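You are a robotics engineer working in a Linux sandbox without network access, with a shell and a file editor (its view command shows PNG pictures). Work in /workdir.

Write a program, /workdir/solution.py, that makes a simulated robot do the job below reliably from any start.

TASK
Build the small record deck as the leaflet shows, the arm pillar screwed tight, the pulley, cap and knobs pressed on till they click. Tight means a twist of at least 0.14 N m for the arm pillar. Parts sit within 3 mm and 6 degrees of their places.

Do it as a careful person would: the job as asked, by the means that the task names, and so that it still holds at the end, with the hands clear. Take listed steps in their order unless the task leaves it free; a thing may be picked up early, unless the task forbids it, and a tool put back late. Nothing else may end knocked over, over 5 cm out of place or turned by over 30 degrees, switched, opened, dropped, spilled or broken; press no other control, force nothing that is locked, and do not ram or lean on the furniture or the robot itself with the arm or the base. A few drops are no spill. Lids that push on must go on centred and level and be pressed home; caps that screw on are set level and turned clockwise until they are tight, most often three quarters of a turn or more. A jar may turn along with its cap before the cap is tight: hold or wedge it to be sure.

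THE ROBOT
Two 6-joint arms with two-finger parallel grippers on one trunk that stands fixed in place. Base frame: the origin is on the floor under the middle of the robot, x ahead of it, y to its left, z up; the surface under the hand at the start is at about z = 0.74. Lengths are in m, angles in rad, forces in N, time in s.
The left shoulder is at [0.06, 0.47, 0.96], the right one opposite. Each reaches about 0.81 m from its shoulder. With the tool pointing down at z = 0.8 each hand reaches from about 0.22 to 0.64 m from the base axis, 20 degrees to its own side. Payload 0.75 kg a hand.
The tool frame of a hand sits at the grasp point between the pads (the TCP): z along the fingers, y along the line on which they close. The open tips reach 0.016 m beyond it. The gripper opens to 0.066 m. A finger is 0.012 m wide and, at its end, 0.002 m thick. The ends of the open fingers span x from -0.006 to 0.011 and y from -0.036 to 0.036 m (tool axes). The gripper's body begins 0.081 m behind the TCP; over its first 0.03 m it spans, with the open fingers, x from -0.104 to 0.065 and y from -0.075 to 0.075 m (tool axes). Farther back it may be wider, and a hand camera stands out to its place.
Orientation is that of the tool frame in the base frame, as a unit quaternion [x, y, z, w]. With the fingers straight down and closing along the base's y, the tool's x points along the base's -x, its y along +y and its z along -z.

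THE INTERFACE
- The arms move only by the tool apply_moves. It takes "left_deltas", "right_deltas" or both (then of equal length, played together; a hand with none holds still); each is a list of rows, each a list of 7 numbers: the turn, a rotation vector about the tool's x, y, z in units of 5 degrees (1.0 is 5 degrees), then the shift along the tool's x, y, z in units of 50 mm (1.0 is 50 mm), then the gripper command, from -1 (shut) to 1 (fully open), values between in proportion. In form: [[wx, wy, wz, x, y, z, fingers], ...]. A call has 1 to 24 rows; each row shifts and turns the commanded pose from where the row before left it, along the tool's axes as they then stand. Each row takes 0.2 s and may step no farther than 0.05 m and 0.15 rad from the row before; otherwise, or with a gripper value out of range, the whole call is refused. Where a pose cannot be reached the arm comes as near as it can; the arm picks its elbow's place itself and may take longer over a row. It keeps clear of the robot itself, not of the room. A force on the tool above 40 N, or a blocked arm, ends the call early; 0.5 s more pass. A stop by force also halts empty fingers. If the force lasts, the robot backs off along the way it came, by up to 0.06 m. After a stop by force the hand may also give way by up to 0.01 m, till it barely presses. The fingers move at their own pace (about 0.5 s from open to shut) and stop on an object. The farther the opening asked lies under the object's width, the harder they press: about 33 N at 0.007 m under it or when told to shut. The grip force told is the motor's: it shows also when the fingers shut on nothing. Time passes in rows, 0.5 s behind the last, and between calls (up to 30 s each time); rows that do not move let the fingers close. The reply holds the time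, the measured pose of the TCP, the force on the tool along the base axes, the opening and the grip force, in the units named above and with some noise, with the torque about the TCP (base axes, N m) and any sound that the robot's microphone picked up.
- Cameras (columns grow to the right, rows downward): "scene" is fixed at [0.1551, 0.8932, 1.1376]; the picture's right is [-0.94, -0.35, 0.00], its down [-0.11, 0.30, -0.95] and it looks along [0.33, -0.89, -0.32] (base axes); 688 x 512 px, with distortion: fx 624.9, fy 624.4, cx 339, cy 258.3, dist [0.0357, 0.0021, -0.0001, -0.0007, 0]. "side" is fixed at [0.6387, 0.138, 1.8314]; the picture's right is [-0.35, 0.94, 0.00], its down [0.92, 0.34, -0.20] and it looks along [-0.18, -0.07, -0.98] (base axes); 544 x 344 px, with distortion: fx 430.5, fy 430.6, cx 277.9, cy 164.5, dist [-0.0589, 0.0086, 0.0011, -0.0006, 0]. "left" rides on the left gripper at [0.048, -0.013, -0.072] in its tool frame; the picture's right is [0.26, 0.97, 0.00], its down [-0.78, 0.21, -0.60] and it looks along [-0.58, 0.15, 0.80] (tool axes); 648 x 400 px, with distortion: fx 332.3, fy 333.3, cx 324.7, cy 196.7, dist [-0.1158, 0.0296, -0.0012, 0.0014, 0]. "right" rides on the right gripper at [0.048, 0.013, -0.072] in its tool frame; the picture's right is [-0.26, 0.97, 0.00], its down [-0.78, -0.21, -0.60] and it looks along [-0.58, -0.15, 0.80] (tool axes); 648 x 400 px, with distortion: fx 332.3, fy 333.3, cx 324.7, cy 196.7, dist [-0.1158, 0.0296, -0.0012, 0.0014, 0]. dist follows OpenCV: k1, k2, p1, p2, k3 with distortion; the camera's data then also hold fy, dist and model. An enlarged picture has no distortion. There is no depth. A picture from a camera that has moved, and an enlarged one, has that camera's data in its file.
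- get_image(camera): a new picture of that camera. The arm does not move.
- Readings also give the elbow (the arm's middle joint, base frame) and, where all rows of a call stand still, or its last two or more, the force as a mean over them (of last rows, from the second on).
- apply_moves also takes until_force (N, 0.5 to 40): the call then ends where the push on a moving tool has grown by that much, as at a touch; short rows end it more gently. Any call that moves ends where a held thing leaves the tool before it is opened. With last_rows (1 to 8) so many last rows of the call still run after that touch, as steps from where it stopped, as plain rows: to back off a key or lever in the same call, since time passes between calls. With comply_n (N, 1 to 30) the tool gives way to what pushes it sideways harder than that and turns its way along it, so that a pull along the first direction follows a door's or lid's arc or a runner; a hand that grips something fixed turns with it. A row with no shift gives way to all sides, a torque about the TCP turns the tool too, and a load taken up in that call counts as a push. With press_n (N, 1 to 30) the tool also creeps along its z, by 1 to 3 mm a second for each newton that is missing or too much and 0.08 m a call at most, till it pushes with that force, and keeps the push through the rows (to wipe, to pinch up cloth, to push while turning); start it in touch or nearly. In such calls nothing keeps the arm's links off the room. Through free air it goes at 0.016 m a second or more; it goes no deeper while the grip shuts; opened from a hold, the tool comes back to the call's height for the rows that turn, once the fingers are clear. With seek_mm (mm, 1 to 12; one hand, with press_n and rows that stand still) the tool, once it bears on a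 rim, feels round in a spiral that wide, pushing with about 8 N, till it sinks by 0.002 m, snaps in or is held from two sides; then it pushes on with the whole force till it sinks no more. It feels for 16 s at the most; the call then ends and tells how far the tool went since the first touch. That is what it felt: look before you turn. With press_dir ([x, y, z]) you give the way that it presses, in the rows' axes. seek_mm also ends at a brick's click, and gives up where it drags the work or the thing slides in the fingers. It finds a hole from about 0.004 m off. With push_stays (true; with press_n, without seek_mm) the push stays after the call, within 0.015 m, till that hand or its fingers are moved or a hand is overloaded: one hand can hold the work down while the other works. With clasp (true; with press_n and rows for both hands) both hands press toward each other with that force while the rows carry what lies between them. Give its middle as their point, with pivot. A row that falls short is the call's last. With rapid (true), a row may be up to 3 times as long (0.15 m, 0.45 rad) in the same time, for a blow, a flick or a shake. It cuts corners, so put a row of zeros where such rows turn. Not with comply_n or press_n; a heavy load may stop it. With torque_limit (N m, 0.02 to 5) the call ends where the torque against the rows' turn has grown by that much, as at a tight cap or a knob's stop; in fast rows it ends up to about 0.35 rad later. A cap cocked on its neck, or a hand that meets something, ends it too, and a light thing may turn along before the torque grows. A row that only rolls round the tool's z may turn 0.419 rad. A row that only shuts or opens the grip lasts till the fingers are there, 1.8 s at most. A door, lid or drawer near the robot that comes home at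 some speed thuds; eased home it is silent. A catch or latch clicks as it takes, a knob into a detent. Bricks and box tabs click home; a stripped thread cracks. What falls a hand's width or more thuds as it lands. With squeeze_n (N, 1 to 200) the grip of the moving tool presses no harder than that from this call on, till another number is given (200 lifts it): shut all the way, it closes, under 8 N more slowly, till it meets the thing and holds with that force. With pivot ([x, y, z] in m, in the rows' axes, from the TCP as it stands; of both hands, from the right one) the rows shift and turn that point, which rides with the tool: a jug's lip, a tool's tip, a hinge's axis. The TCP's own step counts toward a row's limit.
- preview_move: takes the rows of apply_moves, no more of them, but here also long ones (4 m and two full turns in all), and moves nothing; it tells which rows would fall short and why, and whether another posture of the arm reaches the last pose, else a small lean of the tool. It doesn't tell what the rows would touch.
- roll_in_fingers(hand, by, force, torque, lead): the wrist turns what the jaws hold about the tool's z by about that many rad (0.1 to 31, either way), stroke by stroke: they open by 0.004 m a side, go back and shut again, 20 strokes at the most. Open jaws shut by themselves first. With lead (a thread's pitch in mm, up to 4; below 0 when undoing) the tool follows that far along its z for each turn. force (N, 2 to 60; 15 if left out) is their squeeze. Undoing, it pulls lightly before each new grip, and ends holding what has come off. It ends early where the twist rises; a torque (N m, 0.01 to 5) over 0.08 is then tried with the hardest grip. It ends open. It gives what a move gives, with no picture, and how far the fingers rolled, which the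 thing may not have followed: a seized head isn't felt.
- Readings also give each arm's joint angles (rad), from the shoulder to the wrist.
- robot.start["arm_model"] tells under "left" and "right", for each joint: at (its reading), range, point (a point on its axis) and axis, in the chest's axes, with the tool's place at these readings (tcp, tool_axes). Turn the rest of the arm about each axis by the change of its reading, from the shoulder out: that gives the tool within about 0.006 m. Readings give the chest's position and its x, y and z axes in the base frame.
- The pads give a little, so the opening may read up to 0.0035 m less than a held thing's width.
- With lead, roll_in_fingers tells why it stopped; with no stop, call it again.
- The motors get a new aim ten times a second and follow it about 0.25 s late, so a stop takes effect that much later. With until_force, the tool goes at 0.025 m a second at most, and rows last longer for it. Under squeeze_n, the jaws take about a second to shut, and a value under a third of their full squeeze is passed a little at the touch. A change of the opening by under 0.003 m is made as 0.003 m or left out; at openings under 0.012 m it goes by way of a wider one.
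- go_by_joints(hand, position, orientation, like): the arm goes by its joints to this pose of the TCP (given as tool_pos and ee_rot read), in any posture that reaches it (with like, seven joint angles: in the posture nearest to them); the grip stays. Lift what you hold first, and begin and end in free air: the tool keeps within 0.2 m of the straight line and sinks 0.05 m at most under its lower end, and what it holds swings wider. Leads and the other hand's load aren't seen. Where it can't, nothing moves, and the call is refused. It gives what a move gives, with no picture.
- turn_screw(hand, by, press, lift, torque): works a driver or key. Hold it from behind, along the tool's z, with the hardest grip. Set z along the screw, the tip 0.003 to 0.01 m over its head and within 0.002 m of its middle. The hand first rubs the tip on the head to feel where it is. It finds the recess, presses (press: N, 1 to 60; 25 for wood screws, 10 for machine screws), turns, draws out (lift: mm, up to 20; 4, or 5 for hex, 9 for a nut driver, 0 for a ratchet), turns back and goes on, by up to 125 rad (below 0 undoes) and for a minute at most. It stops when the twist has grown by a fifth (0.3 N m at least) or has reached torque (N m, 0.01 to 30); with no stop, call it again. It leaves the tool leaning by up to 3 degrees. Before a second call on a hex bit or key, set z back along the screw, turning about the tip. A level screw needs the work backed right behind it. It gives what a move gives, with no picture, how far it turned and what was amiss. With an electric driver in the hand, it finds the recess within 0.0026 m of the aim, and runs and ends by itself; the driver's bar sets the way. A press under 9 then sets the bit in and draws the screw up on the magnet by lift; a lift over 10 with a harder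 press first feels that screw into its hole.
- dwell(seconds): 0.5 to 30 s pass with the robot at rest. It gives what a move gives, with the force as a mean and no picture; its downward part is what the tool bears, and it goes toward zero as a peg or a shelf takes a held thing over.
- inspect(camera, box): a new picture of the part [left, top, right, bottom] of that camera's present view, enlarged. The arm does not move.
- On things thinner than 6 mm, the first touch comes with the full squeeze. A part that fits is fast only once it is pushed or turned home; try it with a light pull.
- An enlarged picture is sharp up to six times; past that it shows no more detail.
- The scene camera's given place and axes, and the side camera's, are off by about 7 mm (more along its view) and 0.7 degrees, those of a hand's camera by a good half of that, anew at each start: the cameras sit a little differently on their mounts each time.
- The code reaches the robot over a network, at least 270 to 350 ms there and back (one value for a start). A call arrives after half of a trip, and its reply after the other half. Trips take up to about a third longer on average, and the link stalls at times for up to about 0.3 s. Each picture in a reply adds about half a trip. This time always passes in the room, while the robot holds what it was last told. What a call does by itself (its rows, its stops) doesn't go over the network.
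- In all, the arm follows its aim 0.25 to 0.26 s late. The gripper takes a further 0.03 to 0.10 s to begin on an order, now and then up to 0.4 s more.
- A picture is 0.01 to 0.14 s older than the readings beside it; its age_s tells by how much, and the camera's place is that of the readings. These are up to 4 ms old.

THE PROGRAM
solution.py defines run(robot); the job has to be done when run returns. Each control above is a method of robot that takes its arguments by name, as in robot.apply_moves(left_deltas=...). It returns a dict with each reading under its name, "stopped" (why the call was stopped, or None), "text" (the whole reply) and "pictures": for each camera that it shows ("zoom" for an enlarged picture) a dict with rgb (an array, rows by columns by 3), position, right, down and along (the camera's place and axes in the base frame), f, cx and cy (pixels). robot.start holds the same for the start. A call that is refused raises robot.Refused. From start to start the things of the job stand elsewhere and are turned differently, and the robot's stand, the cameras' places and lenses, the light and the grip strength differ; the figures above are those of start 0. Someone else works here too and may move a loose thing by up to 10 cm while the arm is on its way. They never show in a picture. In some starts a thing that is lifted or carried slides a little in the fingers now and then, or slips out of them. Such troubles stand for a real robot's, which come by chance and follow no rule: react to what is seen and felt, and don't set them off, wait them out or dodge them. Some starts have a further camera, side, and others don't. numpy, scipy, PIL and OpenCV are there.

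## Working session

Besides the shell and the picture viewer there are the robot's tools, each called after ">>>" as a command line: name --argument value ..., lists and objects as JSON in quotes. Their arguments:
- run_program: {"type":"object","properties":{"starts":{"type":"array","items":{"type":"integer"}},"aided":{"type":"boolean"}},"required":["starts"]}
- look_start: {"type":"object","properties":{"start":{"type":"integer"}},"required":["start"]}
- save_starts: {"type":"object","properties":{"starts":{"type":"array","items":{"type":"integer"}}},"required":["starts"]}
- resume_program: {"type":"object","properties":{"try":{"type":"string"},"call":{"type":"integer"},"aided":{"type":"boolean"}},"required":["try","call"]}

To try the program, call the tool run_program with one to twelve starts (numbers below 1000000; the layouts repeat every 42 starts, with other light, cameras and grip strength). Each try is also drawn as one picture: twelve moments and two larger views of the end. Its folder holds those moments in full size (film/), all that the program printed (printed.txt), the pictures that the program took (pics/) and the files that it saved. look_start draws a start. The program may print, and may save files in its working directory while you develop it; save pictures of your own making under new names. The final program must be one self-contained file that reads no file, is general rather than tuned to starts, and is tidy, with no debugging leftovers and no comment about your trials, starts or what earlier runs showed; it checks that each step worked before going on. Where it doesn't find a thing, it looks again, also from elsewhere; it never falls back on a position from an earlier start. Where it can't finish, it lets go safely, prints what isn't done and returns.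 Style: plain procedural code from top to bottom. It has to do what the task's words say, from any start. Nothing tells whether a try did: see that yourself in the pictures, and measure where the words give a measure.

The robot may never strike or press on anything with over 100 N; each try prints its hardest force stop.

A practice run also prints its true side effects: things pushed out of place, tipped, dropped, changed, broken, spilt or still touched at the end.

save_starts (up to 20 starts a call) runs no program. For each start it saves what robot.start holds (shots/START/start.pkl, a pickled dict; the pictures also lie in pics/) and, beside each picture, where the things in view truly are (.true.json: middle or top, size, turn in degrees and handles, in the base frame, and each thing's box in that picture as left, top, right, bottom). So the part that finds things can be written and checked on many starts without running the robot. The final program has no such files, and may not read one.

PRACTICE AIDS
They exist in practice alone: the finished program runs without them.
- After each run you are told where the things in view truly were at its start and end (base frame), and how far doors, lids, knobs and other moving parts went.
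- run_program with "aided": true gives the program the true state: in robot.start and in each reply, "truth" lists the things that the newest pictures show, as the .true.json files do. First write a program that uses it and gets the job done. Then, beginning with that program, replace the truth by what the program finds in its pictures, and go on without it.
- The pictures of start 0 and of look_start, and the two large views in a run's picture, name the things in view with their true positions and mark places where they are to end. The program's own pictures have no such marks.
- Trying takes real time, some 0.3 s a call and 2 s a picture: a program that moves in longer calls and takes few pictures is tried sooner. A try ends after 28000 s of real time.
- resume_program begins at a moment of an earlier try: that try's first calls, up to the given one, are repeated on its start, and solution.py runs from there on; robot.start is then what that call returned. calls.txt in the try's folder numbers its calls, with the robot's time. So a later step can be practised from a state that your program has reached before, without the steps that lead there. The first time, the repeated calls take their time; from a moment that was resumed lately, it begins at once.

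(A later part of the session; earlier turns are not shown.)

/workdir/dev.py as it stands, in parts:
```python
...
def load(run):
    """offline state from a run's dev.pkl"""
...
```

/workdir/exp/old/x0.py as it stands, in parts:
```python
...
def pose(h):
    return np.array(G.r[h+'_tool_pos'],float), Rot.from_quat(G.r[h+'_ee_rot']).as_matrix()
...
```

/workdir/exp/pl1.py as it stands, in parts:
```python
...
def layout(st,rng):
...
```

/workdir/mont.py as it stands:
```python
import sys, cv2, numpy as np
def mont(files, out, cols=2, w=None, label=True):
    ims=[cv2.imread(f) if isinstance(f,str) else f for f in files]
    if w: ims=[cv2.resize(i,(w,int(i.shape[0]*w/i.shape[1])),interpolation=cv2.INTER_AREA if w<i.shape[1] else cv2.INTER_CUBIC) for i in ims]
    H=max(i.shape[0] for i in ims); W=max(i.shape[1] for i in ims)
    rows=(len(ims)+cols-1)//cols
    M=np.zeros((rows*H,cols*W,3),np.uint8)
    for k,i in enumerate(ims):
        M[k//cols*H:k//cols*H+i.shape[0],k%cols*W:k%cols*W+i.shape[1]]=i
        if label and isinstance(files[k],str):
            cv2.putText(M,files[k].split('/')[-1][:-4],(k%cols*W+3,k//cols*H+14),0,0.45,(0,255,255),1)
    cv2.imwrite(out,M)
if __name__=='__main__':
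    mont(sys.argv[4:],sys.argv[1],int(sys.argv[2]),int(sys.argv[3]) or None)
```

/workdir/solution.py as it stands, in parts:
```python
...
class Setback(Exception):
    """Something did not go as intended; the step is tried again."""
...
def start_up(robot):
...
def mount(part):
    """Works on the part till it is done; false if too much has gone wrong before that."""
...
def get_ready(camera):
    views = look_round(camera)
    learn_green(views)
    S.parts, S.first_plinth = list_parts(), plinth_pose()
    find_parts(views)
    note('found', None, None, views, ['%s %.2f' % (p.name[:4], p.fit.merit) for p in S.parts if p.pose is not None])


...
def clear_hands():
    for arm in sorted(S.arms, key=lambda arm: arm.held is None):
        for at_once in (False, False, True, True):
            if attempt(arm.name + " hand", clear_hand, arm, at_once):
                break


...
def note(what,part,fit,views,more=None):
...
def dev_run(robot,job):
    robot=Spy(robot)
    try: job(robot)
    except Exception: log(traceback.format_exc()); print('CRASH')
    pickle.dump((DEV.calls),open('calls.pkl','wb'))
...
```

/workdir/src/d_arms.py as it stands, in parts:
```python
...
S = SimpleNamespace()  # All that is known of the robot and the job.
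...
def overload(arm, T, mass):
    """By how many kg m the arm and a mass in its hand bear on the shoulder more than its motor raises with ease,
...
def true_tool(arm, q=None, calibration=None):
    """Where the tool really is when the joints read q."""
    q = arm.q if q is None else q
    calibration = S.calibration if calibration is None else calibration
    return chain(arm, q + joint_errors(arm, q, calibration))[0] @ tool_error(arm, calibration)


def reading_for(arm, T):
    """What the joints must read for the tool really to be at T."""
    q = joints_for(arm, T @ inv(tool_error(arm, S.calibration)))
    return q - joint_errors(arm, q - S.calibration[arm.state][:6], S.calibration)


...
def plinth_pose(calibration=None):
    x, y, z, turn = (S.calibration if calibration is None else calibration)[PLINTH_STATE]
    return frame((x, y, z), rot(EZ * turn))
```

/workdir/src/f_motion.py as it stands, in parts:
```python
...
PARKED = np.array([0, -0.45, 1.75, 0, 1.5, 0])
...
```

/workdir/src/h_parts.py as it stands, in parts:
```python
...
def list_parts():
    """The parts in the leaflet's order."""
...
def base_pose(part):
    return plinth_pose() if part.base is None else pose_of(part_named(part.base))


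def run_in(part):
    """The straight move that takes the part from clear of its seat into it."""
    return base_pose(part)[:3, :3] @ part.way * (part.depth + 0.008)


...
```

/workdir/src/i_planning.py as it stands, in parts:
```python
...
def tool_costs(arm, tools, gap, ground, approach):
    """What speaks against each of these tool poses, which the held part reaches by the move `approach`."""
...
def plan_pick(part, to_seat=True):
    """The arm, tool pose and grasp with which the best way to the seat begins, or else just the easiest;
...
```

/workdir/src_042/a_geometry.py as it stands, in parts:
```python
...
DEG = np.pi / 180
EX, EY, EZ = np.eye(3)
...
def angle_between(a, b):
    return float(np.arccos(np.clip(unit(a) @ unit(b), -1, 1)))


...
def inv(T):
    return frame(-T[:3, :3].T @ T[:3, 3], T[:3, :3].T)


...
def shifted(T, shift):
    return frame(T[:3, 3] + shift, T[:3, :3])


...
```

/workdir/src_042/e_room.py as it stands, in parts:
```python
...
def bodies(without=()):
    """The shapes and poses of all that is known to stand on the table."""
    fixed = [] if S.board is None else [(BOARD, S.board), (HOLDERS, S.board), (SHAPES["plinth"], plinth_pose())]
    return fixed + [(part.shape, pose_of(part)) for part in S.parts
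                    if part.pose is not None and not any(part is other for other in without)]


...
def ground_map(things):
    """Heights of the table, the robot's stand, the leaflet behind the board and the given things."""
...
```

```bash
cd /workdir && cat > exp/pl7.py <<'EOF'
from dev import *
exec(open('/workdir/exp/pl1.py').read().split("if __name__")[0])
load('012_start2')
for a in S.arms: a.q=PARKED.copy()
for st in map(int,sys.argv[1:]):
    S.parts=list_parts(); layout(st,np.random.default_rng(st)); S.first_plinth=plinth_pose()
    for p in S.parts[:4]:
        if p.mass and p.pose is not None:
            print('platter at',p.pose[:3,3],'seat',(base_pose(p)@p.seat)[:3,3])
            m=plan_pick(p); a=m.arm; a.held=p; a.grasp=inv(p.grasps.poses[m.grasp]); a.gap=m.width; p.pose=None; a.q=reading_for(a,m.tool)
            print('pick q',a.q,'cost',m.cost,m.own_cost)
            ground=ground_map(bodies()); tools=base_pose(p)@p.seat@p.symmetries@inv(a.grasp)
            c=tool_costs(a,tools,a.gap+0.012,ground,run_in(p))
            for T,cc in zip(tools,c):
                if np.isfinite(cc):
                    q1=reading_for(a,shifted(T,EZ*0.04))
                    print('  q',q1,'cost %.2f over %.2f'%(cc,overload(a,T,p.mass)),'tilt %d'%(max(angle_between((true_tool(a,q)@a.grasp)[:3,2],EZ) for q in np.linspace(a.q,q1,30))/DEG))
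            a.held=None
        p.pose=inv(plinth_pose())@base_pose(p)@p.seat; p.mounted=True
EOF
./py exp/pl7.py 33 11 31; ls runs | grep -E "start(33|75|117|159)$"
```

```text
platter at [0.64  0.243 0.75 ] seat [ 0.612 -0.044  0.79 ]
pick q [-0.172  0.885  1.43  -1.479  0.626 -1.134] cost 2.04785454627251 0.7390073871403622
  q [-0.816  1.096  0.688  0.516  0.492  2.503] cost 0.39 over 0.27 tilt 90
platter at [0.577 0.343 0.75 ] seat [ 0.587 -0.024  0.79 ]
pick q [-0.014  0.675  1.773 -1.36   0.608 -1.086] cost 1.067421736762253 0.264649600934375
  q [-0.665  1.026  0.739 -0.482  0.698 -2.443] cost 0.23 over 0.23 tilt 2
  q [-0.708  0.978  0.835 -0.284  0.574 -2.746] cost 0.18 over 0.22 tilt 5
  q [-0.8    0.979  0.833  0.292  0.577  2.735] cost 0.18 over 0.22 tilt 76
  q [-0.843  1.028  0.735  0.486  0.703  2.436] cost 0.23 over 0.23 tilt 73
platter at [0.525 0.138 0.75 ] seat [ 0.524 -0.112  0.79 ]
pick q [-0.418  0.745  1.657 -1.442  0.57  -1.118] cost 1.4117585473861833 0.2747731724640058
  q [-0.861  1.069  0.682 -0.232  0.572 -2.832] cost 0.31 over 0.26 tilt 5
  q [-0.955  1.09   0.64   0.353  0.622  2.665] cost 0.34 over 0.26 tilt 83
038_start33
042_start117
042_start33
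042_start75
```

```bash
cd /workdir && cat > exp/run_ease.py <<'EOF'
plain_line_up=line_up
COUNT=[0]
def line_up(arm,tool):
    r=plain_line_up(arm,tool)
    if arm.held.name=='platter':
        COUNT[0]+=1
        note('tilt',arm.held,None,[],angle_between((true_tool(arm)@arm.grasp)[:3,2],EZ)/DEG)
        if COUNT[0]==1: raise Setback('provoked')
        if COUNT[0]==2:
            arm.mishaps=3; raise Setback('provoked again')
    return r
def job(robot):
    start_up(robot); get_ready('scene')
    for part in S.parts[2:4]:
        note('checkpoint', part, None, []); mount(part)
    clear_hands()
    print([p.done for p in S.parts[2:4]])
def run(robot): dev_run(robot,job)
EOF
./mk exp/run_ease.py && python3 -c "import ast;ast.parse(open('/workdir/solution.py').read())" && rm -rf runs/044_*/n runs/044_*/pics runs/044_*/film; du -sh /workdir
```

```text
2751 solution.py
1.9G	/workdir
```

>>> run_program --starts '[159,157,145,137]'

```text
start 159: the program ran to its end; ended at 1932 s after 974 calls; force stops 1, the hardest at 46 N; side effects: none; picture: runs/045_start159/film.png
truly, at the start (base frame, m): deck plinth middle [0.587, -0.035, 0.776], turned -180.0 degrees; idler wheel middle [0.418, 0.353, 0.754], turned 14.0 degrees; platter spindle middle [0.495, 0.242, 0.785], turned 159.0 degrees; deck platter middle [0.64, 0.243, 0.767], turned -106.0 degrees; record weight middle [0.595, -0.362, 0.758], turned 148.0 degrees; arm rest middle [0.531, -0.359, 0.776], turned -91.0 degrees; tone arm middle [0.616, -0.22, 0.77], turned -91.0 degrees; counterweight middle [0.473, -0.335, 0.762], turned 90.0 degrees; headshell middle [0.725, -0.276, 0.76], turned -50.0 degrees; motor pulley middle [0.426, 0.172, 0.757], turned 46.0 degrees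; arm pillar middle [0.513, -0.288, 0.763], turned 104.0 degrees; pivot cap middle [0.552, -0.269, 0.757], turned 30.0 degrees; deck knob middle [0.456, -0.198, 0.758], turned -169.0 degrees; deck knob middle [0.422, -0.331, 0.758], turned -177.0 degrees; record deck parts board middle [0.58, -0.024, 0.756], turned -91.0 degrees
truly, at the end (base frame, m): deck plinth middle [0.532, -0.101, 0.776], turned 176.0 degrees; idler wheel middle [0.416, 0.352, 0.753], turned 15.0 degrees; platter spindle middle [0.556, -0.11, 0.799], turned 30.0 degrees; deck platter middle [0.53, 0.163, 0.767], turned 177.0 degrees; record weight middle [0.595, -0.362, 0.758], turned 148.0 degrees; arm rest middle [0.531, -0.359, 0.776], turned -91.0 degrees; tone arm middle [0.615, -0.22, 0.77], turned -90.0 degrees; counterweight middle [0.469, -0.316, 0.762], turned 80.0 degrees; headshell middle [0.725, -0.276, 0.76], turned -50.0 degrees; motor pulley middle [0.425, 0.172, 0.757], turned 46.0 degrees; arm pillar middle [0.51, -0.289, 0.763], turned -167.0 degrees; pivot cap middle [0.552, -0.269, 0.757], turned 30.0 degrees; deck knob middle [0.455, -0.207, 0.758], turned -173.0 degrees; deck knob middle [0.421, -0.331, 0.758], turned -177.0 degrees
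spindle: it did not go on
spindle: it did not go on
platter: it does not come away
platter: it does not come away
platter: it does not come away
platter: it does not come away
platter: it does not come away
platter: it does not come away
platter: it does not come away
platter: the arm was stopped
platter: it does not come away
platter: it does not come away
platter: a pose is out of the arm's reach
[True, False]

start 157: the program ran to its end; ended at 796 s after 374 calls; force stops 4, the hardest at 40 N; side effects: none; picture: runs/045_start157/film.png
truly, at the start (base frame, m): deck plinth middle [0.499, -0.104, 0.776], turned -179.0 degrees; idler wheel middle [0.321, 0.153, 0.756], turned 74.0 degrees; platter spindle middle [0.357, 0.326, 0.775], turned -59.0 degrees; deck platter middle [0.525, 0.138, 0.767], turned 60.0 degrees; record weight middle [0.57, -0.428, 0.758], turned -88.0 degrees; arm rest middle [0.43, -0.433, 0.776], turned -88.0 degrees; tone arm middle [0.508, -0.291, 0.77], turned -88.0 degrees; counterweight middle [0.629, -0.357, 0.762], turned -107.0 degrees; headshell middle [0.392, -0.374, 0.76], turned 74.0 degrees; motor pulley middle [0.316, -0.028, 0.757], turned 179.0 degrees; arm pillar middle [0.444, -0.37, 0.763], turned -16.0 degrees; pivot cap middle [0.37, -0.314, 0.757], turned -48.0 degrees; deck knob middle [0.615, -0.255, 0.758], turned 30.0 degrees; deck knob middle [0.367, -0.433, 0.758], turned -115.0 degrees; record deck parts board middle [0.463, -0.097, 0.756], turned -88.0 degrees
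truly, at the end (base frame, m): deck plinth middle [0.499, -0.104, 0.776], turned -179.0 degrees; idler wheel middle [0.321, 0.153, 0.756], turned 74.0 degrees; platter spindle middle [0.524, -0.112, 0.799], turned 59.0 degrees; deck platter middle [0.524, -0.112, 0.807], turned -81.0 degrees; record weight middle [0.57, -0.429, 0.758], turned -88.0 degrees; arm rest middle [0.43, -0.433, 0.776], turned -88.0 degrees; tone arm middle [0.508, -0.291, 0.77], turned -88.0 degrees; counterweight middle [0.629, -0.357, 0.762], turned -107.0 degrees; headshell middle [0.392, -0.374, 0.76], turned 74.0 degrees; motor pulley middle [0.316, -0.028, 0.757], turned 179.0 degrees; arm pillar middle [0.443, -0.373, 0.763], turned -109.0 degrees; pivot cap middle [0.37, -0.315, 0.757], turned -48.0 degrees; deck knob middle [0.615, -0.255, 0.758], turned 30.0 degrees; deck knob middle [0.367, -0.433, 0.758], turned -115.0 degrees
platter: provoked
platter: the arm was stopped
platter: the arm was stopped
platter: provoked again
platter: the arm was stopped
platter: the arm was stopped
[True, True]

start 145: the program ran to its end; ended at 593 s after 275 calls; force stops 0; side effects: none; picture: runs/045_start145/film.png
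truly, at the start (base frame, m): deck plinth middle [0.517, -0.116, 0.776], turned -90.0 degrees; idler wheel middle [0.401, 0.175, 0.756], turned -156.0 degrees; platter spindle middle [0.418, 0.253, 0.785], turned -71.0 degrees; deck platter middle [0.585, 0.235, 0.767], turned 135.0 degrees; record weight middle [0.681, -0.443, 0.758], turned 95.0 degrees; arm rest middle [0.485, -0.452, 0.776], turned -90.0 degrees; tone arm middle [0.567, -0.311, 0.77], turned -90.0 degrees; counterweight middle [0.508, -0.405, 0.762], turned -1.0 degrees; headshell middle [0.466, -0.376, 0.76], turned -170.0 degrees; motor pulley middle [0.396, -0.116, 0.757], turned -3.0 degrees; arm pillar middle [0.407, -0.391, 0.763], turned -67.0 degrees; pivot cap middle [0.383, -0.437, 0.757], turned -16.0 degrees; deck knob middle [0.433, -0.31, 0.758], turned -144.0 degrees; deck knob middle [0.642, -0.352, 0.758], turned -158.0 degrees; record deck parts board middle [0.527, -0.116, 0.756], turned -90.0 degrees
truly, at the end (base frame, m): deck plinth middle [0.517, -0.116, 0.776], turned -90.0 degrees; idler wheel middle [0.401, 0.175, 0.756], turned -156.0 degrees; platter spindle middle [0.525, -0.091, 0.799], turned -72.0 degrees; deck platter middle [0.525, -0.091, 0.807], turned -101.0 degrees; record weight middle [0.681, -0.443, 0.758], turned 95.0 degrees; arm rest middle [0.485, -0.452, 0.776], turned -90.0 degrees; tone arm middle [0.567, -0.311, 0.77], turned -90.0 degrees; counterweight middle [0.508, -0.405, 0.762], turned -1.0 degrees; headshell middle [0.466, -0.376, 0.76], turned -170.0 degrees; motor pulley middle [0.396, -0.116, 0.757], turned -3.0 degrees; arm pillar middle [0.409, -0.39, 0.763], turned 20.0 degrees; pivot cap middle [0.383, -0.437, 0.757], turned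 -15.0 degrees; deck knob middle [0.433, -0.31, 0.758], turned -144.0 degrees; deck knob middle [0.642, -0.352, 0.758], turned -158.0 degrees
platter: provoked
platter: provoked again
[True, True]

start 137: the program ran to its end; ended at 653 s after 289 calls; force stops 0; side effects: none; picture: runs/045_start137/film.png
truly, at the start (base frame, m): deck plinth middle [0.561, -0.019, 0.776], turned -173.0 degrees; idler wheel middle [0.36, 0.252, 0.754], turned -116.0 degrees; platter spindle middle [0.368, 0.338, 0.785], turned -60.0 degrees; deck platter middle [0.577, 0.343, 0.767], turned 157.0 degrees; record weight middle [0.482, -0.247, 0.758], turned -60.0 degrees; arm rest middle [0.48, -0.325, 0.776], turned -90.0 degrees; tone arm middle [0.563, -0.185, 0.77], turned -90.0 degrees; counterweight middle [0.433, -0.2, 0.762], turned -88.0 degrees; headshell middle [0.554, -0.3, 0.76], turned -42.0 degrees; motor pulley middle [0.576, 0.165, 0.757], turned 4.0 degrees; arm pillar middle [0.668, -0.259, 0.763], turned 53.0 degrees; pivot cap middle [0.386, -0.292, 0.757], turned 26.0 degrees; deck knob middle [0.673, -0.37, 0.758], turned -14.0 degrees; deck knob middle [0.635, -0.331, 0.758], turned 76.0 degrees; record deck parts board middle [0.525, 0.01, 0.756], turned -90.0 degrees
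truly, at the end (base frame, m): deck plinth middle [0.561, -0.019, 0.776], turned -172.0 degrees; idler wheel middle [0.36, 0.252, 0.754], turned -116.0 degrees; platter spindle middle [0.587, -0.024, 0.799], turned 71.0 degrees; deck platter middle [0.587, -0.024, 0.807], turned -109.0 degrees; record weight middle [0.482, -0.247, 0.758], turned -60.0 degrees; arm rest middle [0.48, -0.325, 0.776], turned -90.0 degrees; tone arm middle [0.563, -0.185, 0.77], turned -90.0 degrees; counterweight middle [0.433, -0.2, 0.762], turned -88.0 degrees; headshell middle [0.554, -0.3, 0.76], turned -42.0 degrees; motor pulley middle [0.576, 0.165, 0.757], turned 4.0 degrees; arm pillar middle [0.666, -0.258, 0.763], turned 120.0 degrees; pivot cap middle [0.386, -0.292, 0.757], turned 26.0 degrees; deck knob middle [0.673, -0.37, 0.758], turned -14.0 degrees; deck knob middle [0.635, -0.331, 0.758], turned 76.0 degrees
platter: provoked
platter: the arm was stopped
platter: provoked again
[True, True]
```

```bash
cd /workdir && grep -vE "close |slide |measure plinth|plinth plinth" runs/045_start159/log.txt | cut -c1-230 | head -150
```

```text
  32   80 #1 calibrated plinth  ([7.4084420184881195, 4.7033992144644605], 14)
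  81  252 #2 found plinth  ['pull 0.66', 'idle 0.79', 'spin 0.67', 'plat 0.71', 'rest 0.47', 'pill 0.53', 'arm 0.59', 'cap 0.59', 'head 0.50', 'coun 0.40', 'knob 0.66', 'knob 0.60', 'weig 0.66']
  82  269 CHECKPOINT 2spindle 82
  87  280 #3 examine spindle merit 0.67 edge 0.78 n 511 at [498.   236.95 784.39] axis [-0.    0.01  1.  ] 
  87  286 #4 plan spindle  ('left', 38, np.float64(0.09), np.float64(2.03))
  89  293 #5 measure spindle merit 0.65 edge 0.81 n 241 moved [ 0.12  0.62 -0.24  0.33 -0.02  0.  ] 
  93  300 #9 closed spindle  [26.6   0.06 -0.47  1.68]
  96  307 #10 measure spindle merit 0.23 edge 0.17 n 236 moved [-0.28  0.5   0.29  0.42  0.75 -0.02] 
  96  307 #11 measure spindle merit 0.32 edge 0.38 n 258 moved [-1.17  1.43  1.34  4.44 -9.71 -1.81] 
 121  389 #17 examine spindle merit 0.63 edge 0.76 n 495 at [394.86 -24.72 753.86] axis [ 0.99  0.1  -0.  ] 
 121  394 #18 plan spindle  ('right', 10, np.float64(0.08), np.float64(1.86))
 123  401 #19 measure spindle merit 0.55 edge 0.69 n 248 moved [ 0.36  0.07  0.19 -0.    0.05  0.09] 
 128  407 #24 closed spindle  [27.   -0.13 -0.52  0.34]
 131  413 #25 measure spindle merit 0.59 edge 0.71 n 267 moved [-0.86 -0.14  0.38 -0.02  0.18  0.06] 
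 131  413 #26 measure spindle merit 0.59 edge 0.72 n 268 moved [-0.87 -0.14  0.4  -0.02  0.19  0.06] 
 134  422 #27 measure spindle merit 0.56 edge 0.69 n 264 moved [ 0.17  0.69  0.44  0.23 -0.01  0.06] 
 134  422 #28 measure spindle merit 0.56 edge 0.69 n 263 moved [ 0.17  0.7   0.47  0.24 -0.02  0.07] 
 135  429 #29 down spindle  [12.79  2.66 22.61 -0.7  -2.7  19.1 ]
 143  452 #30 examine spindle merit 0.54 edge 0.63 n 558 at [ 489.28 -342.14  762.95] axis [-0.15 -0.99  0.01] 
 143  452 #31 plan spindle  ('right', 52, np.float64(0.28), np.float64(0.44))
 146  458 #32 measure spindle merit 0.55 edge 0.67 n 250 moved [ 0.02 -1.66  0.13  0.39 -0.06 -0.28] 
 150  476 #36 closed spindle  [27.   -0.24  0.41  1.02]
 153  488 #37 measure spindle merit 0.59 edge 0.73 n 239 moved [ 0.67  0.01 -0.01  0.09 -0.14 -0.28] 
 153  488 #38 measure spindle merit 0.59 edge 0.73 n 239 moved [ 0.68 -0.01  0.01  0.07 -0.26 -0.29] 
 156  501 #39 measure spindle merit 0.59 edge 0.73 n 244 moved [-0.    0.21 -0.47  0.04  0.09  0.03] 
 156  501 #40 measure spindle merit 0.59 edge 0.73 n 244 moved [-0.    0.21 -0.47  0.04  0.09  0.05] 
 159  505 #43 measure spindle merit 0.56 edge 0.70 n 211 moved [ 0.15 -0.    0.3   0.02 -0.   -0.03] 
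 159  506 #44 measure spindle merit 0.56 edge 0.70 n 210 moved [ 0.15 -0.01  0.29  0.01  0.   -0.06] 
 166  524 #53 tried spindle  [-0.23 -0.17 -0.   20.54 -0.21  0.32  0.1 ]
 180  559 #65 tried spindle  [-1.13 -0.83 -0.   20.74 -1.17  1.15 -0.27]
 199  601 #80 lean spindle  [12.6 -1.5 -0.9  8.9  0. ]
 200  606 #81 lean spindle  [11.86  2.5   2.6  17.9  -0.  ]
 201  610 #82 lean spindle  [11.63  2.    0.4  14.2   0.  ]
 201  610 #83 tried spindle  [ 1.13  0.83  0.   13.06 -0.78  1.34 -0.37]
 216  648 #96 tried spindle  [-1.28  0.56  0.   20.63 -1.27  1.25  0.03]
 226  675 #104 tried spindle  [ 1.28 -0.56 -0.   20.34 -1.76  1.79 -0.66]
 238  705 #114 tried spindle  [-0.16  1.39  0.   19.75 -1.39  1.79 -0.41]
 249  731 #123 tried spindle  [ 0.16 -1.39 -0.   20.61 -0.71  0.94  0.09]
 253  742 #124 SETBACK plinth  spindle: it did not go on
 265  778 #130 board plinth  [-1.67  4.43  0.28  0.    0.    0.04]
 269  793 #131 measure spindle merit 0.39 edge 0.41 n 238 moved [-0.41 -1.19  1.25 -2.62  1.14  0.16] 
 269  793 #132 measure spindle merit 0.59 edge 0.73 n 236 moved [-4.43 -4.17  0.94 -7.53  7.77  0.48] 
 272  804 #135 measure spindle merit 0.55 edge 0.73 n 203 moved [ 0.09 -0.13  0.3  -0.07 -0.09 -0.03] 
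 272  804 #136 measure spindle merit 0.55 edge 0.73 n 203 moved [ 0.11 -0.13  0.3  -0.08 -0.09 -0.06] 
 286  828 #154 tried spindle  [-0.24 -0.15  0.   19.99 -1.01  1.2  -0.26]
 298  861 #164 tried spindle  [-1.78 -1.12  0.   19.11 -0.81  1.15 -0.69]
 309  891 #173 tried spindle  [ 1.78  1.12 -0.   21.16 -1.32  1.37 -0.32]
 319  918 #181 tried spindle  [-1.86  0.98  0.   21.33 -1.28  1.25 -0.1 ]
 333  950 #193 tried spindle  [ 1.86 -0.98 -0.   21.23 -1.06  1.35 -0.35]
 347  984 #205 tried spindle  [-0.08  2.1   0.   21.23 -1.55  1.61 -0.38]
 359 1012 #215 tried spindle  [ 0.08 -2.1  -0.   21.17 -1.57  1.64 -0.24]
 363 1023 #216 SETBACK plinth  spindle: it did not go on
 375 1056 #222 board plinth  [-0.2  -0.08 -0.93  0.    0.   -0.13]
 379 1071 #223 measure spindle merit 0.58 edge 0.75 n 221 moved [-0.92 -1.33  0.25 -1.9   1.25  0.07] 
 379 1071 #224 measure spindle merit 0.58 edge 0.76 n 221 moved [-0.94 -1.35  0.25 -1.93  1.3   0.09] 
 382 1077 #227 measure spindle merit 0.56 edge 0.74 n 202 moved [ 0.24  0.04  0.33  0.2  -0.14 -0.06] 
 382 1077 #228 measure spindle merit 0.56 edge 0.74 n 202 moved [ 0.29  0.08  0.32  0.22 -0.14 -0.12] 
 398 1105 #246 tried spindle  [-0.22 -0.14  0.   20.3  -1.29  2.09 -0.07]
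 409 1131 #255 tried spindle  [-2.39 -1.46  0.   21.18 -1.74  1.15  0.3 ]
 423 1166 #268 tried spindle  [ 2.39  1.46 -0.   21.01 -1.24  0.89 -0.77]
 438 1201 #280 tried spindle  [-2.46  1.34  0.   21.07 -1.24  0.09  0.42]
 453 1245 #293 tried spindle  [ 2.46 -1.34 -0.    0.78 -0.9   1.5  -0.59]
 459 1258 #295 measure spindle merit 0.62 edge 0.77 n 232 moved [ 0.29  0.24  0.04  0.16 -0.22 -0.  ] 
 459 1259 #296 seated spindle  [-25.29   7.76 -21.96]
 459 1259 #297 error spindle  [0.04 0.22 0.27]
 460 1260 CHECKPOINT 3platter 460
 465 1270 #298 examine platter merit 0.73 edge 0.78 n 1212 at [642.76 238.03 765.97] axis [-0.  0.  1.] 
 465 1312 #299 room platter  ('right', array([0.1 , 0.06, 0.01]), array([-0.71, -0.71,  0.  ]), np.float64(0.04), np.float64(0.283700480924705), np.float64(1.2207122338394443))
 477 1347 #309 post plinth  (0, 0.0072)
 478 1352 #310 drag plinth  [ 6.26 34.43 -0.55  0.55 -0.23 15.4  13.   -1.3   7.2 ]
 479 1358 #311 drag plinth  [ 5.67 27.46 -1.17  1.17  0.   14.5  12.7  -3.    7.2 ]
 480 1363 #312 drag plinth  [ 5.58 21.3  -1.28  1.28  0.01 14.1  12.6  -2.5   7.2 ]
 481 1369 #313 drag plinth  [ 5.87 15.79 -1.39  1.39  0.05 14.9  11.3  -4.2   7.2 ]
 482 1374 #314 drag plinth  [ 5.91  9.85 -0.88  0.88 -0.08 13.8  11.3  -4.    7.2 ]
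 483 1380 #315 drag plinth  [ 5.53  3.22 -1.05  1.05 -0.3   8.5   7.5  -5.9   7.2 ]
 497 1410 #319 examine platter merit 0.73 edge 0.76 n 1231 at [642.6  237.7  766.01] axis [-0.  0.  1.] 
 497 1411 #320 plan platter  ('left', 54, np.float64(0.63), np.float64(1.9))
 499 1416 #321 measure platter merit 0.73 edge 0.86 n 400 moved [-1.12 -0.36 -0.19  0.44  0.25  0.  ] 
 510 1466 #331 closed platter  [36.5  -3.73  0.4   1.74]
 515 1509 #332 SETBACK plinth  platter: it does not come away
 536 1550 #342 board plinth  [-0.86 -4.14  0.44  0.    0.    0.05]
 540 1557 #343 examine platter merit 0.74 edge 0.76 n 1038 at [631.43 240.31 766.19] axis [-0.01  0.    1.  ] 
 540 1557 #344 plan platter  ('left', 54, np.float64(0.43), np.float64(1.7))
 542 1562 #345 measure platter merit 0.74 edge 0.86 n 416 moved [-0.83 -0.24 -0.46  0.48  0.29  0.  ] 
 554 1612 #356 closed platter  [36.5  -4.38  0.49  2.26]
 559 1658 #357 SETBACK plinth  platter: it does not come away
 580 1700 #367 board plinth  [ 0.92 -0.73 -1.03  0.    0.   -0.04]
 584 1706 #368 examine platter merit 0.75 edge 0.76 n 982 at [620.48 242.91 765.7 ] axis [-0.01  0.    1.  ] 
 584 1707 #369 plan platter  ('left', 54, np.float64(0.49), np.float64(1.76))
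 587 1714 #370 measure platter merit 0.71 edge 0.84 n 407 moved [-0.39 -1.68 -0.17 -0.04  0.62 -0.  ] 
 599 1765 #381 closed platter  [36.5  -3.4   1.55  2.02]
 604 1807 #382 SETBACK plinth  platter: it does not come away
 625 1845 #392 board plinth  [ 0.56 -0.8  -1.05  0.    0.   -0.07]
 629 1852 #393 examine platter merit 0.76 edge 0.74 n 962 at [610.23 244.47 765.77] axis [-0.01  0.    1.  ] 
 629 1852 #394 plan platter  ('left', 54, np.float64(0.59), np.float64(1.86))
 632 1859 #395 measure platter merit 0.71 edge 0.84 n 401 moved [-0.38 -1.64 -0.23  0.02  0.54 -0.  ] 
 644 1914 #406 closed platter  [36.5  -4.47 -0.95  1.75]
 649 1958 #407 SETBACK plinth  platter: it does not come away
 670 1997 #417 board plinth  [0.86 0.6  0.85 0.   0.   0.17]
 674 2003 #418 examine platter merit 0.75 edge 0.69 n 995 at [601.69 244.63 766.33] axis [-0. -0.  1.] 
 674 2004 #419 plan platter  ('left', 54, np.float64(0.69), np.float64(1.96))
 677 2012 #420 measure platter merit 0.71 edge 0.83 n 402 moved [-0.44 -1.47 -0.77 -0.39  0.3  -0.  ] 
 689 2063 #431 closed platter  [36.5  -3.47 -1.14  1.62]
 694 2104 #432 SETBACK plinth  platter: it does not come away
 715 2143 #442 board plinth  [-2.04  0.33  0.63  0.    0.   -0.09]
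 719 2148 #443 examine platter merit 0.74 edge 0.75 n 1106 at [594.55 244.85 766.  ] axis [-0. -0.  1.] 
 719 2149 #444 plan platter  ('left', 54, np.float64(0.79), np.float64(2.07))
 722 2155 #445 measure platter merit 0.70 edge 0.82 n 398 moved [-0.43 -1.43 -0.57 -0.29  0.43 -0.  ] 
 734 2208 #456 closed platter  [36.5  -4.6   1.13  1.24]
 739 2251 #457 SETBACK plinth  platter: it does not come away
 760 2292 #467 board plinth  [ 0.79 -0.32 -0.6   0.    0.   -0.04]
 764 2298 #468 examine platter merit 0.75 edge 0.73 n 965 at [584.88 246.46 765.59] axis [-0.01  0.    1.  ] 
 764 2298 #469 plan platter  ('left', 54, np.float64(0.89), np.float64(2.17))
 766 2303 #470 measure platter merit 0.73 edge 0.86 n 391 moved [-1.08 -0.39  0.01  0.48  0.44  0.  ] 
 778 2350 #481 closed platter  [36.5  -5.12  2.43  1.96]
 783 2393 #482 SETBACK plinth  platter: it does not come away
 804 2434 #492 board plinth  [ 0.05 -0.62 -0.31  0.    0.   -0.01]
 808 2440 #493 examine platter merit 0.75 edge 0.79 n 925 at [574.63 248.92 765.82] axis [-0.01  0.    1.  ] 
 808 2441 #494 plan platter  ('left', 54, np.float64(0.99), np.float64(2.26))
 810 2446 #495 measure platter merit 0.73 edge 0.85 n 394 moved [-1.33 -0.28 -0.29  0.3   0.43  0.  ] 
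 820 2487   ! apply_moves stopped in row 2 (left hand): the force on the tool passed its limit at 46 N (the readings are from after the stop); the commanded pose is now the measured one stops so far: 1, the hardest at 46 N | stopp
 820 2487 #505 SETBACK plinth  platter: the arm was stopped
 841 2526 #515 board plinth  [ 0.74 -0.16 -0.95  0.    0.   -0.01]
 845 2532 #516 examine platter merit 0.74 edge 0.77 n 1180 at [574.75 248.57 765.77] axis [-0.01  0.    1.  ] 
 845 2533 #517 plan platter  ('left', 54, np.float64(1.09), np.float64(2.37))
 848 2540 #518 measure platter merit 0.70 edge 0.82 n 391 moved [-0.62 -1.38 -0.32 -0.23  0.56 -0.  ] 
 860 2590 #529 closed platter  [36.5  -3.85 -0.58  1.49]
 865 2636 #530 SETBACK plinth  platter: it does not come away
 886 2675 #540 board plinth  [-0.15  0.65  0.6   0.    0.    0.02]
 890 2682 #541 examine platter merit 0.75 edge 0.75 n 956 at [565.17 250.52 765.89] axis [-0.01 -0.    1.  ] 
 890 2682 #542 plan platter  ('left', 54, np.float64(1.19), np.float64(2.47))
 892 2687 #543 measure platter merit 0.73 edge 0.85 n 396 moved [-1.24 -0.21 -0.51  0.24  0.33  0.  ] 
 904 2737 #554 closed platter  [36.5  -3.93  2.05  1.81]
 909 2779 #555 SETBACK plinth  platter: it does not come away
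 930 2819 #565 board plinth  [ 1.46 -0.53 -1.56  0.    0.    0.04]
 934 2825 #566 examine platter merit 0.75 edge 0.75 n 973 at [555.31 254.06 765.39] axis [-0.01  0.    1.  ] 
 934 2826 #567 plan platter  ('left', 54, np.float64(1.29), np.float64(2.56))
 937 2833 #568 measure platter merit 0.70 edge 0.83 n 391 moved [-0.7  -1.72  0.08 -0.01  0.69 -0.  ] 
 949 2883 #579 closed platter  [36.5  -2.73  0.03  2.09]
 952 2906 #580 measure platter merit 0.66 edge 0.47 n 324 moved [ 2.21 -1.29 -1.72 -1.47 -2.91 -0.1 ] 
 952 2907 #581 measure platter merit 0.45 edge 0.49 n 276 moved [ 0.35 -1.73  1.82  1.45 -1.84 -0.66] 
 955 2938 #582 measure platter merit 0.62 edge 0.51 n 356 moved [ 3.5  -4.31 -1.97 -5.62 -4.19 -0.08] 
 955 2939 #583 measure platter merit 0.73 edge 0.83 n 338 moved [ 2.12 -5.52 -1.72 -4.29 -5.94  1.12] 
 956 2944 #584 reach plinth  ('left', array([-0.82,  1.15,  0.61,  0.4 ,  0.56,  2.74]), array([-0.87,  1.25,  0.33,  0.34,  0.79,  2.78]), array([0.01, 0.03, 0.06, 0.01, 0.04, 0.01]), ['advance', 'install', 'line_up', 'line_up', 
 956 2944 #585 SETBACK plinth  platter: a pose is out of the arm's reach
 956 2944 #586 ease plinth  (np.float64(0.2683623218485387), np.float64(0.08478260087791223), array([-0.82,  1.15,  0.61,  0.4 ,  0.56,  2.74]), array([-0.82,  1.15,  0.45,  0.76,  2.01,  1.23]))
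```

View /workdir/runs/045_start159/film.png

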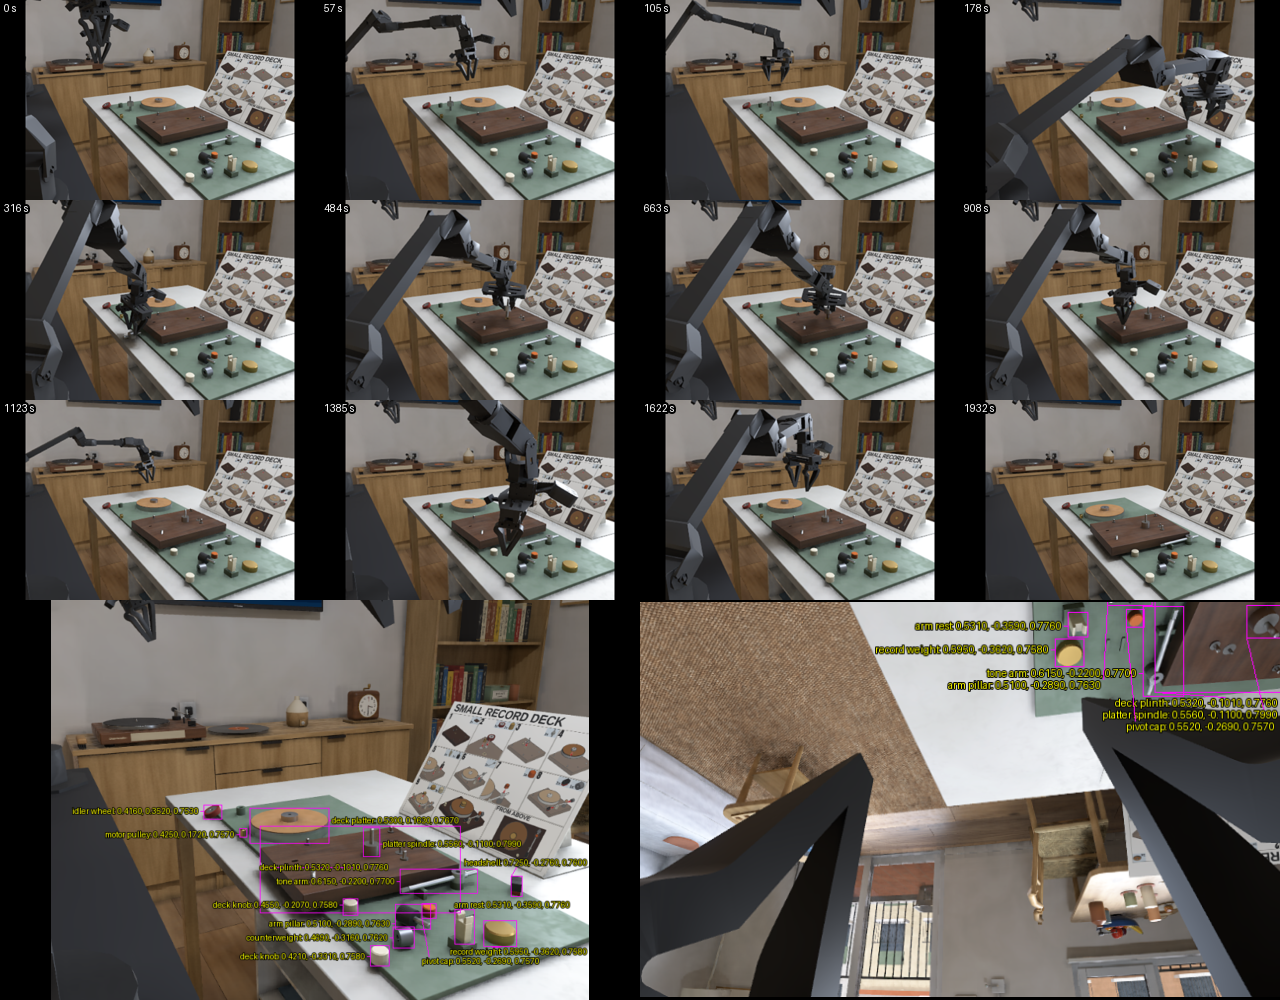

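```bash
cd /workdir && ls -l --time-style=full-iso runs/045_start*/log.txt runs/045_start*/ck_* runs/045_start*/film.png runs/044_start*/log.txt runs/044_start*/ck_0* | awk '{print $6,$7,$9}'; tail -3 runs/045_start1{57,45,37}/log.txt | cut -c1-150; uptime
```

```text
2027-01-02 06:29:27.617363133 runs/044_start120/ck_0pulley.pkl
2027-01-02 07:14:59.073478342 runs/044_start120/log.txt
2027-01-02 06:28:26.465360554 runs/044_start34/ck_0pulley.pkl
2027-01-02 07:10:08.789466098 runs/044_start34/log.txt
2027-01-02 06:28:25.569360516 runs/044_start61/ck_0pulley.pkl
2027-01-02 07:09:20.081464043 runs/044_start61/log.txt
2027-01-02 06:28:33.497360851 runs/044_start68/ck_0pulley.pkl
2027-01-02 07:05:37.945454674 runs/044_start68/log.txt
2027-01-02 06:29:19.205362779 runs/044_start76/ck_0pulley.pkl
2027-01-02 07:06:05.157455822 runs/044_start76/log.txt
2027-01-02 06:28:25.785360525 runs/044_start87/ck_0pulley.pkl
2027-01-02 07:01:44.961444847 runs/044_start87/log.txt
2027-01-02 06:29:59.509364478 runs/044_start90/ck_0pulley.pkl
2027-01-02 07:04:46.181452491 runs/044_start90/log.txt
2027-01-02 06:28:53.157361680 runs/044_start95/ck_0pulley.pkl
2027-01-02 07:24:08.337501509 runs/044_start95/log.txt
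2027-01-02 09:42:31.209851710 runs/045_start137/ck_2spindle.pkl
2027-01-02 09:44:23.605856451 runs/045_start137/ck_3platter.pkl
1970-01-01 00:00:00.000000000 runs/045_start137/film.png
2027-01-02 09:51:41.581874924 runs/045_start137/log.txt
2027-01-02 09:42:09.181850781 runs/045_start145/ck_2spindle.pkl
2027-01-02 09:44:06.705855738 runs/045_start145/ck_3platter.pkl
1970-01-01 00:00:00.000000000 runs/045_start145/film.png
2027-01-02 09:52:32.737877081 runs/045_start145/log.txt
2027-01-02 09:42:21.009851280 runs/045_start157/ck_2spindle.pkl
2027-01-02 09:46:47.553862522 runs/045_start157/ck_3platter.pkl
1970-01-01 00:00:00.000000000 runs/045_start157/film.png
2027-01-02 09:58:58.297893344 runs/045_start157/log.txt
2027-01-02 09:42:22.297851334 runs/045_start159/ck_2spindle.pkl
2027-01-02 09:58:52.577893102 runs/045_start159/ck_3platter.pkl
1970-01-01 00:00:00.000000000 runs/045_start159/film.png
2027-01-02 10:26:57.269964160 runs/045_start159/log.txt
 16:59:18 up 16:18,  0 users,  load average: 0.09, 0.05, 0.01tail: option used in invalid context -- 3
```

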